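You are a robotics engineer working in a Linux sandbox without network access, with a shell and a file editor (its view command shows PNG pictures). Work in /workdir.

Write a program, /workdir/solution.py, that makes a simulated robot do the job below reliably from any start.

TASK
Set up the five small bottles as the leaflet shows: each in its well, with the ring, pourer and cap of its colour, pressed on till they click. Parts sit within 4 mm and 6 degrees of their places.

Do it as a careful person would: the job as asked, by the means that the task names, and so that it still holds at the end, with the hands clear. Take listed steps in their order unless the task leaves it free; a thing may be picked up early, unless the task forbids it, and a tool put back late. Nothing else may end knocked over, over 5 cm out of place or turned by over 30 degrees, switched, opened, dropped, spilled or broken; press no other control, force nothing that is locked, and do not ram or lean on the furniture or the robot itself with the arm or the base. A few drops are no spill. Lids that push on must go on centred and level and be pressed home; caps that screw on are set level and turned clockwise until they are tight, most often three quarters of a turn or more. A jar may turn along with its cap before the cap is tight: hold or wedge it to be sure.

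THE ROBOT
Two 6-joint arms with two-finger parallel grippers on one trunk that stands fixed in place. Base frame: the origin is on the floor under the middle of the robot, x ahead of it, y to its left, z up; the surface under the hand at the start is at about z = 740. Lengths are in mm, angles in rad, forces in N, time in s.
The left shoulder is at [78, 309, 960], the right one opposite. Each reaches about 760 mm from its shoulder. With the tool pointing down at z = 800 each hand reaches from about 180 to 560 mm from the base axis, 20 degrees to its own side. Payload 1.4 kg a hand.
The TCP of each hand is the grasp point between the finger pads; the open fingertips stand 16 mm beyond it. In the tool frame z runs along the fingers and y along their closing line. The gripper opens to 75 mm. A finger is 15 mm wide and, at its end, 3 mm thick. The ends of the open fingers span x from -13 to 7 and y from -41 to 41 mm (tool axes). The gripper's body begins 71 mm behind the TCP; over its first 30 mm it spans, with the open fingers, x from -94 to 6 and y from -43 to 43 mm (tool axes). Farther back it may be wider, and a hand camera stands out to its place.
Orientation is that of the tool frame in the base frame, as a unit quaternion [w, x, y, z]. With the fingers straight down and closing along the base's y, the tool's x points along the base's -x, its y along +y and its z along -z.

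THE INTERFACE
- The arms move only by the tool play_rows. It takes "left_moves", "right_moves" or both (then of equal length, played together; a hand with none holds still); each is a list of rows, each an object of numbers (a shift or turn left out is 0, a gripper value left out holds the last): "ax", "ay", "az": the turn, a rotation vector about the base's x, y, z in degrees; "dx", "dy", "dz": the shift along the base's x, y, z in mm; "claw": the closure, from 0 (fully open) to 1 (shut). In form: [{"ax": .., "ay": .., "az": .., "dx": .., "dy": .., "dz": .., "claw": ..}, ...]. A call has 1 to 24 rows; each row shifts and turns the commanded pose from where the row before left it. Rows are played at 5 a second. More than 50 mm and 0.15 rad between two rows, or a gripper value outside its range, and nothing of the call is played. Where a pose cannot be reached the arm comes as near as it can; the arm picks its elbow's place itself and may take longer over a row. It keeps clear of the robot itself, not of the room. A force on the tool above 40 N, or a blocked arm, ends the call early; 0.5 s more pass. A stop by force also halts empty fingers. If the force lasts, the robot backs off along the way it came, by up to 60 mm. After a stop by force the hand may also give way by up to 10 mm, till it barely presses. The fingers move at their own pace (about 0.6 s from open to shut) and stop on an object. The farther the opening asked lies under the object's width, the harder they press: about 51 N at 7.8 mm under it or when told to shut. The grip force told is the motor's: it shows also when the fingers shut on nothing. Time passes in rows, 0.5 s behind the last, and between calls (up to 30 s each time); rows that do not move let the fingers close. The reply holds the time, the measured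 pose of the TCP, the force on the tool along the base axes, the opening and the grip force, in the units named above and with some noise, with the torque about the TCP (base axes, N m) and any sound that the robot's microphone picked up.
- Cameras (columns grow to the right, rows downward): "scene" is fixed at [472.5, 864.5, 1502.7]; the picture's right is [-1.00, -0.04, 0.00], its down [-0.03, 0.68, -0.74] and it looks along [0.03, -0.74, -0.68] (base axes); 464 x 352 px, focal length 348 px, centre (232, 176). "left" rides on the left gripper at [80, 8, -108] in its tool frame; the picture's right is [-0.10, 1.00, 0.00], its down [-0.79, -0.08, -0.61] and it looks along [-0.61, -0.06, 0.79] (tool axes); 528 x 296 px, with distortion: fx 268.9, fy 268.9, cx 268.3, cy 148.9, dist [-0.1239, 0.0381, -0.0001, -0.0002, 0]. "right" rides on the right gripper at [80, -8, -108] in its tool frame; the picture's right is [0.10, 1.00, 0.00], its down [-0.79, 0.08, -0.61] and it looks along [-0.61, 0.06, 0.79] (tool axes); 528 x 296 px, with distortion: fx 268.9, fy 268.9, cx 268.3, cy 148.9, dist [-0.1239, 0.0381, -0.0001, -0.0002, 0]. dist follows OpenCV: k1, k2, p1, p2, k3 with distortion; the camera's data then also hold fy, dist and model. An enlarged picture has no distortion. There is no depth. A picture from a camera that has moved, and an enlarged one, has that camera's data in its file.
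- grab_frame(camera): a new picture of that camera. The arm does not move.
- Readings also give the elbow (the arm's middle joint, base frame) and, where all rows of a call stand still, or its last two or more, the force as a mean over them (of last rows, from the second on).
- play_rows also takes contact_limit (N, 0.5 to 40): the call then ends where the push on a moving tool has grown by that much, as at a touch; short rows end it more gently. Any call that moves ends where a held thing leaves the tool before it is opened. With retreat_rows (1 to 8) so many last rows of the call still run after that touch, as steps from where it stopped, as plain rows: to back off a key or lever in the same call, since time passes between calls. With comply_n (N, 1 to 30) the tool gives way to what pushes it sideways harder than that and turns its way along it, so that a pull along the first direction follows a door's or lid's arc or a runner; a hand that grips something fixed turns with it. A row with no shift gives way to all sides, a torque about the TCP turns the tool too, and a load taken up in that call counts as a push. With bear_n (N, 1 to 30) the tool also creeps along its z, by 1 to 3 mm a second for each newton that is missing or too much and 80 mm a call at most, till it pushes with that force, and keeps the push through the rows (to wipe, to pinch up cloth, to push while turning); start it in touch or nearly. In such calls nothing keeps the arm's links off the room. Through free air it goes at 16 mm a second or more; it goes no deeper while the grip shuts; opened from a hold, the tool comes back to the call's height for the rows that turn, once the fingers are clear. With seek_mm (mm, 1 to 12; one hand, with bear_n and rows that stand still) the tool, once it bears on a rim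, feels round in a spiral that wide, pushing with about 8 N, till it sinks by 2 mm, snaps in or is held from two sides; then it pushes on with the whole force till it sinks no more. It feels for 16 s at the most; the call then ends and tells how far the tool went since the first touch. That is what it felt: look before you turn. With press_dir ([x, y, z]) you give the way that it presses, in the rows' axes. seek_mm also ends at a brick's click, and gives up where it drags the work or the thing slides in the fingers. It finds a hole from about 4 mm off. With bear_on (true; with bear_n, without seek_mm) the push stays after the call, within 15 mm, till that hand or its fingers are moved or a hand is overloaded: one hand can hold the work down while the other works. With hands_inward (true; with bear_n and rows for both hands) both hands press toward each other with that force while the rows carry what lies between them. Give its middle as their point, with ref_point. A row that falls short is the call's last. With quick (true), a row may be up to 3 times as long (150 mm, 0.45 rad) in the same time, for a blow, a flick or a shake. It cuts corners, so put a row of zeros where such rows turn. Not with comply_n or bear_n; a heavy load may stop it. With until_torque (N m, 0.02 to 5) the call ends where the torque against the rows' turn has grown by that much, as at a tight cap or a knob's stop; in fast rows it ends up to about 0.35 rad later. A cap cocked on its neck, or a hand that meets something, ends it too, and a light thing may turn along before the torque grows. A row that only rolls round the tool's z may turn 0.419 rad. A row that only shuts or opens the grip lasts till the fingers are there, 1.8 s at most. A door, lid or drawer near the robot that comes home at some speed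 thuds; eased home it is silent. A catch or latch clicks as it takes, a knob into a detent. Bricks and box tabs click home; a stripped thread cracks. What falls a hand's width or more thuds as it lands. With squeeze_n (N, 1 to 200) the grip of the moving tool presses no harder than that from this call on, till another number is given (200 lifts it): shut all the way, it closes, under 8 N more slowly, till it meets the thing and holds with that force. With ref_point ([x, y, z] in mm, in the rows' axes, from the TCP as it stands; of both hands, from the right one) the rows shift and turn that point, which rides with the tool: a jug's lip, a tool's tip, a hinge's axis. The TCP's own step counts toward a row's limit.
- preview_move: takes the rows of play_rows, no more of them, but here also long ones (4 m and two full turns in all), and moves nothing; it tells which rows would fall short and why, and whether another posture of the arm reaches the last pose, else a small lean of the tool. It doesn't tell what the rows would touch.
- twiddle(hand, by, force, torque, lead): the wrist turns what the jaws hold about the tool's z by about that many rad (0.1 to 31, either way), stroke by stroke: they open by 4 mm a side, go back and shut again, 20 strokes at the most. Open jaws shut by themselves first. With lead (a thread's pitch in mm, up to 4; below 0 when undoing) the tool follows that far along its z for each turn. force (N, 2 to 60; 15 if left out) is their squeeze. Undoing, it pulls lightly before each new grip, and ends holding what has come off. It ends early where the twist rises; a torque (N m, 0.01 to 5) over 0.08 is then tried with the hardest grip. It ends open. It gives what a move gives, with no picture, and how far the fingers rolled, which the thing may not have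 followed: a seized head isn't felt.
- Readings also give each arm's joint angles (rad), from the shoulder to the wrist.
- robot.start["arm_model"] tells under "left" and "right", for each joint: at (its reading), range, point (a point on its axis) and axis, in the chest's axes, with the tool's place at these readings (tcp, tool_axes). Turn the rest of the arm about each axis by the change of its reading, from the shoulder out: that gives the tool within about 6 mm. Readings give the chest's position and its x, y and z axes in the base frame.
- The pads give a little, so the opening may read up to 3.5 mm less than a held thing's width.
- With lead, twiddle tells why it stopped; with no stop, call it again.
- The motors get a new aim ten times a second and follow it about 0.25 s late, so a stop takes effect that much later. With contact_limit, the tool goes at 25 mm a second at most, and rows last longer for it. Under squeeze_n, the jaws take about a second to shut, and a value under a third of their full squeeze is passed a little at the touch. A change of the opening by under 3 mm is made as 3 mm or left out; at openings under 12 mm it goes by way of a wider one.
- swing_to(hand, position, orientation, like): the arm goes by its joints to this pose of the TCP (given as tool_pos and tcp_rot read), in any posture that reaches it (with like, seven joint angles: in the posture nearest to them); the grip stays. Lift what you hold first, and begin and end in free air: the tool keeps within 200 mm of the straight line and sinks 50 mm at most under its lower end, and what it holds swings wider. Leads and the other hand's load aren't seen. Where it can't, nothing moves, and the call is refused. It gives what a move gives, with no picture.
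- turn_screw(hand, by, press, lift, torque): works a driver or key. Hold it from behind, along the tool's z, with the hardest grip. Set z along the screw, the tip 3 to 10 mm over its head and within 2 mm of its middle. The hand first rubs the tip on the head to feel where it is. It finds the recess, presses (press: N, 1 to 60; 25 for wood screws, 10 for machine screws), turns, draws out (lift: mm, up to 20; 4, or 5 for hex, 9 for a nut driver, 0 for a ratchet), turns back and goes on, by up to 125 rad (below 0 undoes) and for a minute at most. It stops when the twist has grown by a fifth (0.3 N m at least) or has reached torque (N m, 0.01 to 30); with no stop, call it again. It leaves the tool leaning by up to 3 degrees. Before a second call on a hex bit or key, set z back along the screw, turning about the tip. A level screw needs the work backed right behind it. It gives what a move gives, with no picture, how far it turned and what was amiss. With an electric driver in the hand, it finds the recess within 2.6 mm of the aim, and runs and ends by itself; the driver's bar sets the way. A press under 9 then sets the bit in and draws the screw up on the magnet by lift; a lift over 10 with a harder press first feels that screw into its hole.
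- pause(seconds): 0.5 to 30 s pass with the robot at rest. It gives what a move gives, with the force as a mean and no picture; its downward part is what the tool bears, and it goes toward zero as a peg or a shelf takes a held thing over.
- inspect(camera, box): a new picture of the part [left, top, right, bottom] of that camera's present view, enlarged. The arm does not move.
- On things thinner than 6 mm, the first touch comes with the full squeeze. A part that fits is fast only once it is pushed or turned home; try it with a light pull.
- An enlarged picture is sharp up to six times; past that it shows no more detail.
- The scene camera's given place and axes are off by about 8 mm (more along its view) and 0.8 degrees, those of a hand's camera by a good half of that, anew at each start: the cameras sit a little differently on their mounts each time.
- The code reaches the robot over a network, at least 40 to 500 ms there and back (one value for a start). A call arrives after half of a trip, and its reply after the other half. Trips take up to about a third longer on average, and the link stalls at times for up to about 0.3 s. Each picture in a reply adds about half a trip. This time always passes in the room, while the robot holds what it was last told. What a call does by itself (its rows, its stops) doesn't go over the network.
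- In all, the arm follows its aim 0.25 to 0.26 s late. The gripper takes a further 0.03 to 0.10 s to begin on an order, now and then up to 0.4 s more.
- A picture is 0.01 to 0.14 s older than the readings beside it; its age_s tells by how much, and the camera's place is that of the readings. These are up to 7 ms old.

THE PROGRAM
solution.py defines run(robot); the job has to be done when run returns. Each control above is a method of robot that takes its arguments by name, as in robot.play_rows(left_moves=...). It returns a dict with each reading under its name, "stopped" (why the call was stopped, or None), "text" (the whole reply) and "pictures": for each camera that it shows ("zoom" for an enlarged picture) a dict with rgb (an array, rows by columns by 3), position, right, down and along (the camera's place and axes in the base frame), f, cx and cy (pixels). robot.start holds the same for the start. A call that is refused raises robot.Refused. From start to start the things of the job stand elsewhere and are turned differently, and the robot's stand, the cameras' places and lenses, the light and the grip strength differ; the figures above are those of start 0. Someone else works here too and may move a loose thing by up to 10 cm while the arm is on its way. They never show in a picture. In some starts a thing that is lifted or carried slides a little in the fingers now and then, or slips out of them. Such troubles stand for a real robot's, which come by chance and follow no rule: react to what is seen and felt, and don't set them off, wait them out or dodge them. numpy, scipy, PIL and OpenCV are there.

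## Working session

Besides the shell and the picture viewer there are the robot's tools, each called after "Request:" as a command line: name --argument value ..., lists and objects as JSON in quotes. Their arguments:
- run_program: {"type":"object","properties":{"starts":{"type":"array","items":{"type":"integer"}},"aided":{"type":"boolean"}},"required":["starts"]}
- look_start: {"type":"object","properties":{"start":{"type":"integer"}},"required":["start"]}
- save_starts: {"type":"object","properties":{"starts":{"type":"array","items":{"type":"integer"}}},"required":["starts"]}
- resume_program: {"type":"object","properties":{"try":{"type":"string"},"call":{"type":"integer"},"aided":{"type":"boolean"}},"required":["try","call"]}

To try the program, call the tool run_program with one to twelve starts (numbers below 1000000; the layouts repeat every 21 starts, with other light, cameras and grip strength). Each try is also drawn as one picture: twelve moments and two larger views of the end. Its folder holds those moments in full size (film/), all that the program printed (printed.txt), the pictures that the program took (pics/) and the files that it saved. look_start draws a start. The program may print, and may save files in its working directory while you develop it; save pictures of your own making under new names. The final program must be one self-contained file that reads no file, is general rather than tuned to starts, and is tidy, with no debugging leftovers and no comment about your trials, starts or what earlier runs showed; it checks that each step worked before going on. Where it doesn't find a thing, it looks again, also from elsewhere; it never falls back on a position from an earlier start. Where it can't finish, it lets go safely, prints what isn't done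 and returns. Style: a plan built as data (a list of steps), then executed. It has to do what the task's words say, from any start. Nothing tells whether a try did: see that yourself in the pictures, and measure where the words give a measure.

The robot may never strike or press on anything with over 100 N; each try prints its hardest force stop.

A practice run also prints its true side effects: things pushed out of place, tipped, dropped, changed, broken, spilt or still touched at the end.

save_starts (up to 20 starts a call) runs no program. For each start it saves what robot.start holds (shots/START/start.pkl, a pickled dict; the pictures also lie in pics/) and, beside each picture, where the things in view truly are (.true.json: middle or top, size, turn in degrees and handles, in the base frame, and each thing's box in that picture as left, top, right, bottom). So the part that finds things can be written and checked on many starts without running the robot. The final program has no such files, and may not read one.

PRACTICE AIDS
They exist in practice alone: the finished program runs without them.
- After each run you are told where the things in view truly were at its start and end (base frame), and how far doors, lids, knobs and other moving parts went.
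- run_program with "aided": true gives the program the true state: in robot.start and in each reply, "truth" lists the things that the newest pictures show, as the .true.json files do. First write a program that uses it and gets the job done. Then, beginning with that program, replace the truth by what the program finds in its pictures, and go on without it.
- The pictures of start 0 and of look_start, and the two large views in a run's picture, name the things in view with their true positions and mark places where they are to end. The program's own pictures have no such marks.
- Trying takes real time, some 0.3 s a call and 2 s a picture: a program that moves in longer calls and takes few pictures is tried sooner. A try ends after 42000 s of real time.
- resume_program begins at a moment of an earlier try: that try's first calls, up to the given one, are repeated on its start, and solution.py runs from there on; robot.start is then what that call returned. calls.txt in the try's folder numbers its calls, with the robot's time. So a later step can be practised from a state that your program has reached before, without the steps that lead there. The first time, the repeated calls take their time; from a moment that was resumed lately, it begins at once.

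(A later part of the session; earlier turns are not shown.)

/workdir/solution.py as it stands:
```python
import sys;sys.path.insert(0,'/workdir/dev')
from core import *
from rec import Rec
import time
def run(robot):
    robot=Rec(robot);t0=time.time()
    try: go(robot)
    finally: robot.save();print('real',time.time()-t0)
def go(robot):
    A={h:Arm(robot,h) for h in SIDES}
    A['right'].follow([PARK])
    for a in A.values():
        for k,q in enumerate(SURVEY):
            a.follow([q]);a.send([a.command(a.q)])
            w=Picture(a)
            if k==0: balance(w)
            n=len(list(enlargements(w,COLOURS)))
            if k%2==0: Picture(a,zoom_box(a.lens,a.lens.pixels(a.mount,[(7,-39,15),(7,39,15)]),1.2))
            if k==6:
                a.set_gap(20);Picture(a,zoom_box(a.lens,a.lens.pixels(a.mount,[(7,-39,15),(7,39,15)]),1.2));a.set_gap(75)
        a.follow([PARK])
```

View /workdir/pics/sheet.png

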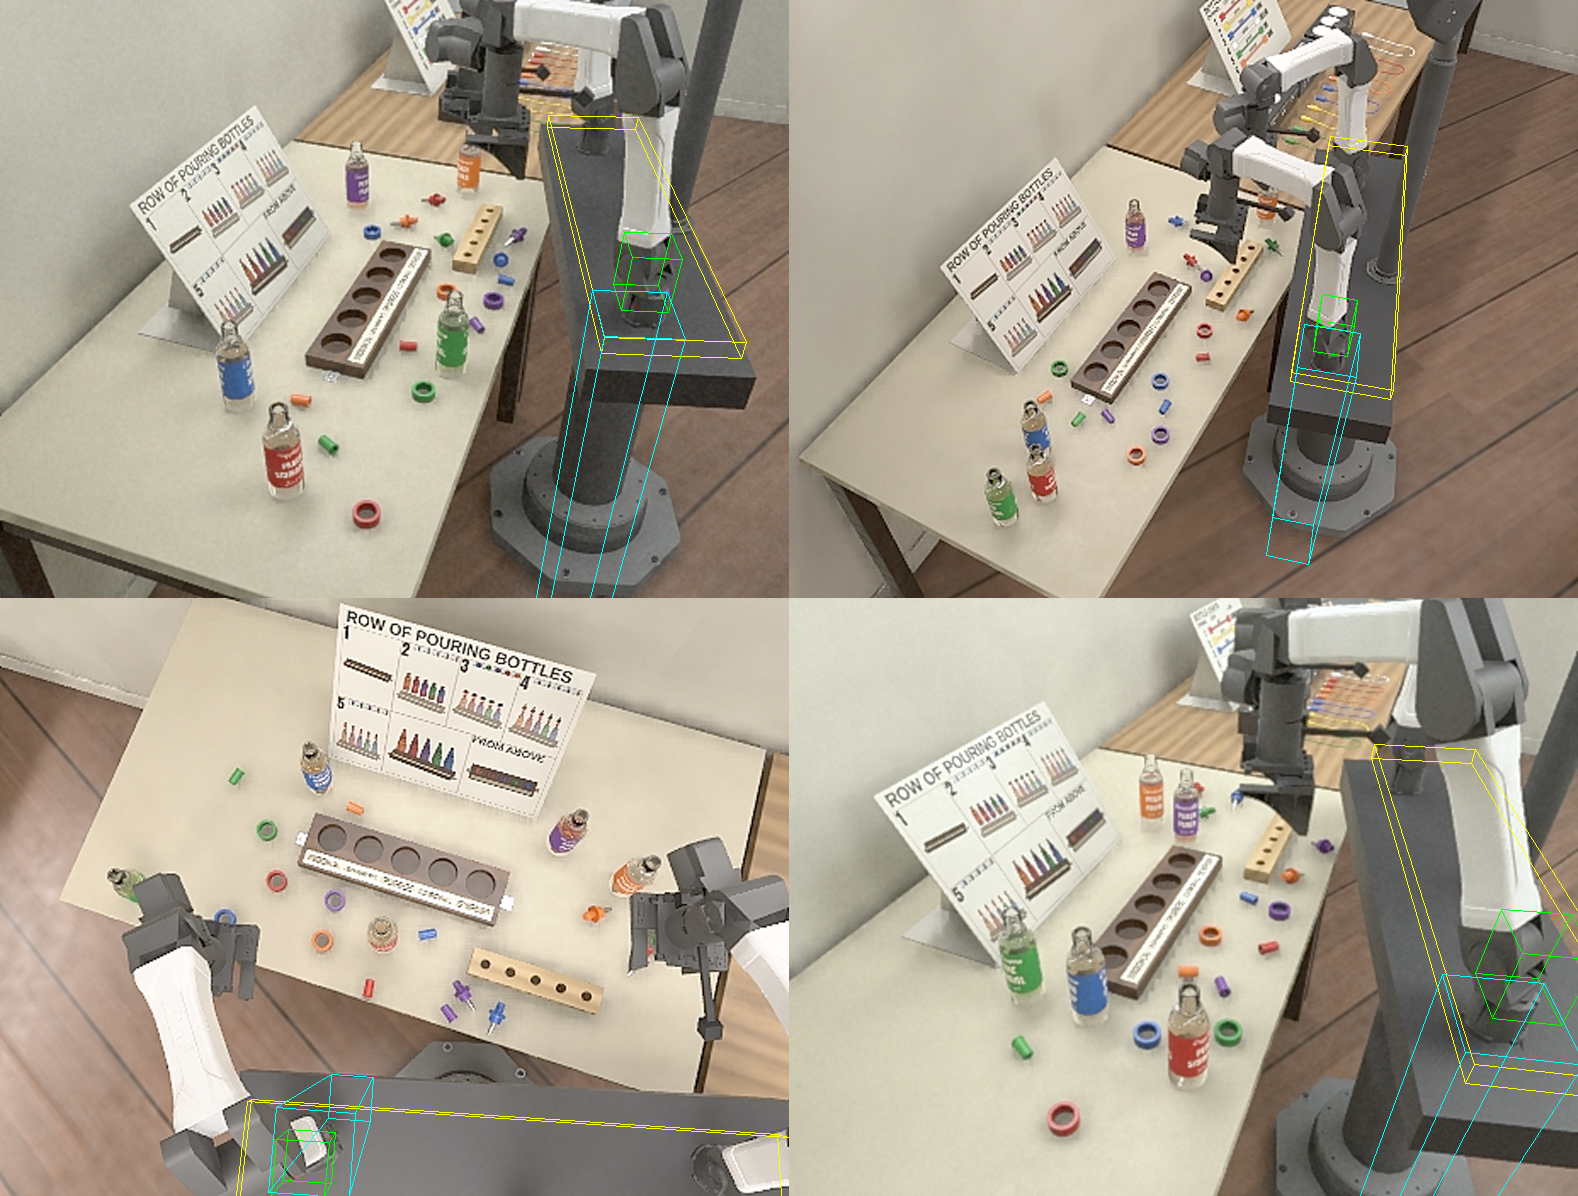

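```bash
cd /workdir; ls; ls src dev; wc -l src/*.py; cat build.py
```

```text
build.py
dev
pics
runs
shots
solution.py
src
start0
dev:
__pycache__
ba.py
ba2.py
cal0.py
col.py
core.py
exp.py
exp2.py
fr.py
j1.py
j2.py
j3.py
j4.py
k0.py
kin.py
obs0.pkl
obs1.pkl
obs5.pkl
off.py
ov.py
pnp.py
prof.py
rec.py
rk.py
rk2.py
sheet.py
sv.py
t1.py
t10.py
t11.py
t2.py
t3.py
t4.py
t5.py
t6.py
t6b.py
t7.py
t8.py
t9.py
t9b.py
unw.py
vis.py

src:
a_geometry.py
b_arm.py
c_vision.py
d_scene.py
  103 src/a_geometry.py
  251 src/b_arm.py
  450 src/c_vision.py
  136 src/d_scene.py
  940 total
import glob,sys
src='\n\n'.join(open(f).read() for f in sorted(glob.glob('/workdir/src/*.py')))
open('/workdir/dev/core.py','w').write(src)
if 'final' in sys.argv: open('/workdir/solution.py','w').write(src)
```

```bash
cd /workdir; cat src/a_geometry.py src/b_arm.py
```

```text
"""Sets up five small bottles in their rack, each with the ring, pourer and cap of its colour."""
import os

os.environ.setdefault('OMP_NUM_THREADS', '1')
os.environ.setdefault('OPENBLAS_NUM_THREADS', '1')

import itertools
from dataclasses import dataclass, field, replace

import cv2
import numpy as np
from scipy import ndimage, optimize
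from scipy.spatial.transform import Rotation

# ---------------------------------------------------------------- geometry (mm, rad, N)

DEG = np.pi / 180
UP = np.array([0.0, 0.0, 1.0])
TABLE = 740.0


class Trouble(Exception):
    """An attempt did not work out; the step may be tried again."""


def norm(v):
    return float(np.linalg.norm(v))


def unit(v):
    return np.asarray(v, float) / (norm(v) + 1e-12)


def rot(vector):
    return cv2.Rodrigues(np.asarray(vector, float))[0]


def rotvec(matrix):
    return Rotation.from_matrix(matrix).as_rotvec()


def rot_x(a):
    c, s = np.cos(a), np.sin(a)
    return np.array([[1, 0, 0], [0, c, -s], [0, s, c]])


def rot_y(a):
    c, s = np.cos(a), np.sin(a)
    return np.array([[c, 0, s], [0, 1, 0], [-s, 0, c]])


def rot_z(a):
    c, s = np.cos(a), np.sin(a)
    return np.array([[c, -s, 0], [s, c, 0], [0, 0, 1]])


def pose(rotation, position):
    frame = np.eye(4)
    frame[:3, :3], frame[:3, 3] = rotation, position
    return frame


def inverse(frame):
    return pose(frame[:3, :3].T, -frame[:3, :3].T @ frame[:3, 3])


def apply(frame, points):
    return np.asarray(points, float) @ frame[:3, :3].T + frame[:3, 3]


def shifted(frame, shift):
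    return pose(frame[:3, :3], frame[:3, 3] + shift)


def between(a, b, share):
    turn = rot(rotvec(b[:3, :3] @ a[:3, :3].T) * share)
    return pose(turn @ a[:3, :3], a[:3, 3] + (b[:3, 3] - a[:3, 3]) * share)


def angle(a, b):
    return float(np.arccos(np.clip(unit(a) @ unit(b), -1, 1)))


def turn_onto(a, b):
    """The smallest rotation that takes direction a to direction b."""
    return rot(unit(np.cross(a, b)) * angle(a, b))


def heading(v):
    return float(np.arctan2(v[1], v[0]))


def level(azimuth):
    return np.array([np.cos(azimuth), np.sin(azimuth), 0.0])


def wrap(a):
    return (a + np.pi) % (2 * np.pi) - np.pi


def tool_axes(azimuth, tilt, roll=0.0):
    """Fingers down, then tilted towards the azimuth, then rolled about their own length."""
    return rot_z(azimuth) @ rot_y(-tilt) @ np.diag([-1.0, 1.0, -1.0]) @ rot_z(roll)
# ---------------------------------------------------------------- the arms

SIDES = {'left': 1, 'right': -1}
JOINT_MIN = np.array([-2.583, -1.535, 0.35, -1.535, 0.035, -2.059])
JOINT_MAX = np.array([3.019, 2.059, 3.054, 1.535, 3.106, 2.059])
STIFFNESS = np.array([80e3, 80e3, 80e3, 10e3, 10e3, 10e3])      # N mm / rad
LINK_WEIGHTS = np.array([14.4, 9.6, 4.5, 3.9, 6.9])
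FULL_GAP = 75.0


def arm_foot(side):
    return np.array([60.0, 300.0 * side, 919.1])


def chain(side, q):
    """The tool's frame, and a point on each joint's axis with that axis, as designed."""
    r1 = rot_z(-side * q[0])
    r2 = r1 @ rot_y(q[1])
    r3 = r1 @ rot_y(q[1] + q[2] - np.pi / 2)
    r4 = r1 @ rot_y(q[1] + q[2] + q[3] - np.pi / 2)
    r5 = r4 @ rot_z(side * (q[4] - np.pi / 2))
    r6 = r5 @ rot_x(-side * q[5])
    points = np.cumsum([arm_foot(side), r1 @ (20, 0, 40.9), r2[:, 2] * 264, r3 @ (245, 0, 60),
                        r4[:, 0] * 74, (0, 0, 0)], axis=0)
    axes = np.array([-side * UP, r1[:, 1], r1[:, 1], r1[:, 1], side * r4[:, 2], -side * r5[:, 0]])
    return pose(r6[:, ::-1] * (-1, 1, 1), points[4] + r6 @ (166.3, 0, -44)), points, axes


def jacobian(side, q, point=(0, 0, 0)):
    """Motion of a point of the tool (rows 0-2) and the tool's turn (rows 3-5) for each joint."""
    tool, points, axes = chain(side, q)
    return np.vstack([np.cross(axes, apply(tool, point) - points).T, axes.T])


def own_weight_torque(side, q):
    tool, points, axes = chain(side, q)
    centres = np.vstack([(points[1:4] + points[2:5]) / 2, apply(tool, [(-44, 0, -150), (-44, 0, -100)])])
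    arms = centres[None] - points[:, None]
    torque = (arms[..., 0] * axes[:, 1:2] - arms[..., 1] * axes[:, :1]) * LINK_WEIGHTS
    return np.triu(torque, -1).sum(axis=1)


def joints_for(side, tool):
    """Inverse of chain() with the elbow up; None beyond reach."""
    wrist = apply(tool, (-44, 0, -166.3)) - (60, 300 * side, 960)
    azimuth = heading(wrist)
    local = rot_z(-azimuth) @ tool[:3, :3]
    yaw = np.arcsin(np.clip(local[1, 2], -1, 1))
    pitch = np.arctan2(-local[2, 2], local[0, 2])
    rest = (rot_y(pitch) @ rot_z(yaw)).T @ local
    out = np.hypot(wrist[0], wrist[1]) - 20 - 74 * np.cos(pitch)
    high = wrist[2] + 74 * np.sin(pitch)
    upper, fore = 264.0, np.hypot(245, 60)
    cosine = (out ** 2 + high ** 2 - upper ** 2 - fore ** 2) / (2 * upper * fore)
    if abs(cosine) > 1:
        return None
    bend = np.arccos(cosine)
    shoulder = np.arctan2(out, high) - np.arctan2(fore * np.sin(bend), upper + fore * np.cos(bend))
    elbow = bend + np.arctan2(60, 245)
    return np.array([-side * azimuth, shoulder, elbow, pitch - shoulder - elbow + np.pi / 2,
                     np.pi / 2 + side * yaw, -side * np.arctan2(rest[2, 1], rest[1, 1])])


class Build:
    """How one arm and its camera differ from the design; the numbers are fitted to pictures."""
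    ZEROS, GIVE, BASE, MOUNT = slice(0, 6), slice(6, 10), slice(10, 16), slice(16, 22)
    USUAL = np.r_[0, 0, 0.4, 0, 0, 0, np.array([0.05, 0.0, 0.28, 1.0]) / 1e3, 0, 0, 0, 0, -0.8, np.zeros(7)] * DEG
    SPREAD = np.r_[np.array([0.5, 1, 1.5, 3, 3, 3]) * DEG, np.array([0.03, 0.1, 0.3, 0.4]) * DEG / 1e3,
                   [6, 6, 3], np.array([0.5, 1, 0.3]) * DEG, [0.6, 0.3, 0.7], np.array([0.4, 0.4, 0.3]) * DEG]

    def __init__(self, side, numbers):
        self.side, self.numbers = side, numbers
        base, shift = self.numbers[self.BASE], self.numbers[self.MOUNT]
        turn = rot(base[3:])
        self.base = pose(turn, arm_foot(side) + base[:3] - turn @ arm_foot(side))
        self.mount_error = pose(rot(shift[3:]), shift[:3])

    def bend(self, q, torque):
        """How far the links stand from the readings, under their weight and an extra torque."""
        return self.numbers[self.ZEROS] + np.r_[0, self.numbers[self.GIVE], 0] * (own_weight_torque(self.side, q) + torque)

    def tool(self, q, torque=0.0):
        """Where the tool truly is at these readings."""
        return self.base @ chain(self.side, q + self.bend(q, torque))[0]


class Arm:
    """One arm, driven joint by joint so that friction and load can be allowed for."""

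    def __init__(self, robot, name):
        self.robot, self.name, self.side = robot, name, SIDES[name]
        self.weight, self.weight_at = 0.0, np.zeros(3)
        self.lag_error = np.zeros((2, 6))
        self.sounds = ''
        self.read(robot.start)
        self.aim = chain(self.side, self.q)[0]
        self.usual = Build.USUAL.copy()
        self.build = Build(self.side, self.usual)
        self.lens = Lens(robot.start['pictures'][name])
        self.mount = inverse(self.aim) @ camera_frame(robot.start['pictures'][name])
        self.gains = np.ones(3, np.float32)

    def read(self, reply):
        """Takes over a reply's readings; the joint angles are refined by the finer tool reading."""
        q = np.delete(np.array(reply[self.name + '_joint angles'], float), 2)
        w, x, y, z = reply[self.name + '_tcp_rot']
        tool = chain(self.side, q)[0]
        off = np.r_[reply[self.name + '_tool_pos'] - tool[:3, 3],
                    rotvec(Rotation.from_quat([x, y, z, w]).as_matrix() @ tool[:3, :3].T)]
        trust = np.repeat([1 / 0.08, 1 / 0.001], 3)
        slopes = jacobian(self.side, q) * trust[:, None]
        self.q = q + np.linalg.solve(slopes.T @ slopes + np.eye(6) / 0.0006 ** 2, slopes.T @ (off * trust))
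        self.gap = float(reply[self.name + '_finger_gap'])
        self.force = np.array(reply[self.name + '_ft_force'], float)
        self.sounds += ''.join(line for line in reply.get('text', '').splitlines() if line.startswith('heard'))

    def load_torque(self, q):
        return -self.weight * jacobian(self.side, q, self.weight_at)[2] if self.weight else np.zeros(6)

    def tool_at(self, q):
        return self.build.tool(q, self.load_torque(q))

    @property
    def tool(self):
        return self.tool_at(self.q)

    def camera_at(self, tool):
        return tool @ self.build.mount_error @ self.mount

    def solve(self, tool, margin=0.05, rounds=2):
        """The readings at which the tool is truly at this pose; None if they are out of range."""
        links = joints_for(self.side, inverse(self.build.base) @ tool)
        if links is None:
            return None
        q = links - self.build.numbers[Build.ZEROS]
        for _ in range(rounds):
            q = links - self.build.bend(q, self.load_torque(q))
        return q if np.all((q > JOINT_MIN + margin) & (q < JOINT_MAX - margin)) else None

    def lags(self, q):
        """How far each command must lead its joint to move it backwards (row 0) or forwards (row 1)."""
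        load = self.load_torque(q)
        torque = np.abs(own_weight_torque(self.side, q) + load) / 1e3
        friction = (np.array([0.3, 0.15, 0.35, 0.35, 0.38, 0.35]) + np.array([0, 0.085, 0.06, 0.08, 0.08, 0]) * torque) * DEG
        return np.array([-friction, friction]) - load / STIFFNESS + self.lag_error

    def command(self, q, direction=0.0):
        """The command that rests the joints at q, or drags them there in the given directions."""
        back, forward = self.lags(q)
        return q + (back + forward) / 2 + direction * (forward - back) / 2

    def send(self, commands, closure=None, **options):
        rows = []
        for q in commands:
            goal = chain(self.side, np.clip(q, JOINT_MIN - 0.05 * np.eye(6)[2], JOINT_MAX))[0]
            shift, turn = goal[:3, 3] - self.aim[:3, 3], rotvec(goal[:3, :3] @ self.aim[:3, :3].T)
            count = int(max(norm(shift) / 48, norm(turn) / 0.145)) + 1
            step = np.r_[shift, turn / DEG] / count
            rows += [dict(zip(('dx', 'dy', 'dz', 'ax', 'ay', 'az'), map(float, step))) for _ in range(count)]
            self.aim = goal
        if closure is not None:
            rows[0]['claw'] = float(closure)
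        for first in range(0, len(rows), 24):
            reply = self.robot.play_rows(**{self.name + '_moves': rows[first:first + 24]}, **options)
            self.read(reply)
            self.reply = reply
            if reply['stopped']:
                self.aim = chain(self.side, self.q)[0]
                raise Trouble(f"the {self.name} arm was stopped: {reply['stopped']}")
            if 'out of reach' in reply['text']:
                self.restart()
                raise Trouble(f'the {self.name} arm fell short')

    def restart(self):
        """Gives an absolute command, the present pose, after which relative rows are exact again."""
        self.aim = chain(self.side, self.command(self.q))[0]
        x, y, z, w = Rotation.from_matrix(self.aim[:3, :3]).as_quat()
        self.read(self.robot.swing_to(hand=self.name, position=self.aim[:3, 3].tolist(), orientation=[w, x, y, z]))

    def follow(self, path, speed=40.0, learn=True, **options):
        """Runs through a list of joint vectors, with soft ends, at about so many mm a row."""
        path = np.array([self.q] + list(path))
        tools = [chain(self.side, q)[0] for q in path]
        lengths = np.cumsum([0] + [max(norm(b[:3, 3] - a[:3, 3]), 330 * norm(rotvec(b[:3, :3] @ a[:3, :3].T)),
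                                       300 * np.abs(qb - qa).max(), 1e-6)
                                   for a, b, qa, qb in zip(tools, tools[1:], path, path[1:])])
        for count in itertools.count(1):
            steps = np.minimum(np.minimum(np.arange(1, count + 1), np.arange(count, 0, -1)) / 3, 1)
            if steps.sum() * speed >= lengths[-1]:
                break
        marks = np.cumsum(steps) / steps.sum() * lengths[-1]
        stops = np.array([np.interp(marks, lengths, joint) for joint in path.T]).T
        direction, anchor, commands = np.zeros(6), path[0], []
        for q in stops:
            moves = np.abs(q - anchor) > 0.1 * DEG
            direction, anchor = np.where(moves, np.sign(q - anchor), direction), np.where(moves, q, anchor)
            commands.append(self.command(q, direction))
        self.send(commands, **options)
        if learn:
            miss = np.clip(path[-1] - self.q, -DEG / 2, DEG / 2)
            for joint in np.flatnonzero((np.abs(path[-1] - path[max(0, len(path) - 4)]) > DEG) & (direction != 0)):
                self.lag_error[int(direction[joint] > 0), joint] += 0.25 * miss[joint]

    def straight(self, goal, start=None):
        """Joint vectors along a straight line to a tool pose; None if it leaves the arm's range."""
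        start = self.tool if start is None else start
        count = int(max(norm(goal[:3, 3] - start[:3, 3]) / 15, norm(rotvec(goal[:3, :3] @ start[:3, :3].T)) / 0.08)) + 1
        path = [self.solve(between(start, goal, k / count), 0.01) for k in range(1, count + 1)]
        return None if any(q is None for q in path) else path

    def line(self, goal, speed=20.0, **options):
        path = self.straight(goal)
        if path is None:
            raise Trouble(f'the {self.name} arm cannot go straight there')
        self.follow(path, speed, **options)

    def nudge(self, change):
        """Moves only the joints named by a small change; friction holds the others exactly."""
        self.send([self.command(self.q + change, np.sign(change))])

    def trim(self, error, tolerance, point=(0, 0, 0)):
        """One fine step against a small position error, made with the shoulder and the wrist alone."""
        slopes = jacobian(self.side, self.q, point)[:3, [1, 3, 4]]
        steps = np.linalg.solve(slopes.T @ slopes + 30 ** 2 * np.eye(3), slopes.T @ error)
        effect = np.abs(steps) * np.linalg.norm(slopes, axis=0)
        change = np.zeros(6)
        change[[1, 3, 4]] = np.where(effect >= min(0.6 * tolerance, effect.max()), steps, 0)
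        self.nudge(change)

    def settle(self, goal, tolerance=1.2, tries=6):
        """Brings the TCP to within the tolerance of a pose that it is already near."""
        for _ in range(tries):
            tool = self.tool
            error = goal[:3, 3] - tool[:3, 3]
            askew = norm(rotvec(goal[:3, :3] @ tool[:3, :3].T)) > 2 * DEG
            if norm(error) < tolerance and not askew:
                return True
            if norm(error) > 5 or askew:
                self.line(goal, learn=False)
            else:
                self.trim(error, tolerance)
        return False

    def set_gap(self, gap, **options):
        self.send([self.command(self.q)], closure=np.clip(1 - gap / FULL_GAP, 0, 1), **options)

    def push(self, q, force, point=(0, 0, 0), rows=2):
        """Holds posture q against a resistance, with a force at a point of the tool and no other."""
        start = joints_for(self.side, self.aim)
        goal = self.command(q) + jacobian(self.side, q, point)[:3].T @ force / STIFFNESS
        self.send([start + (goal - start) * k / rows for k in range(1, rows + 1)])
```

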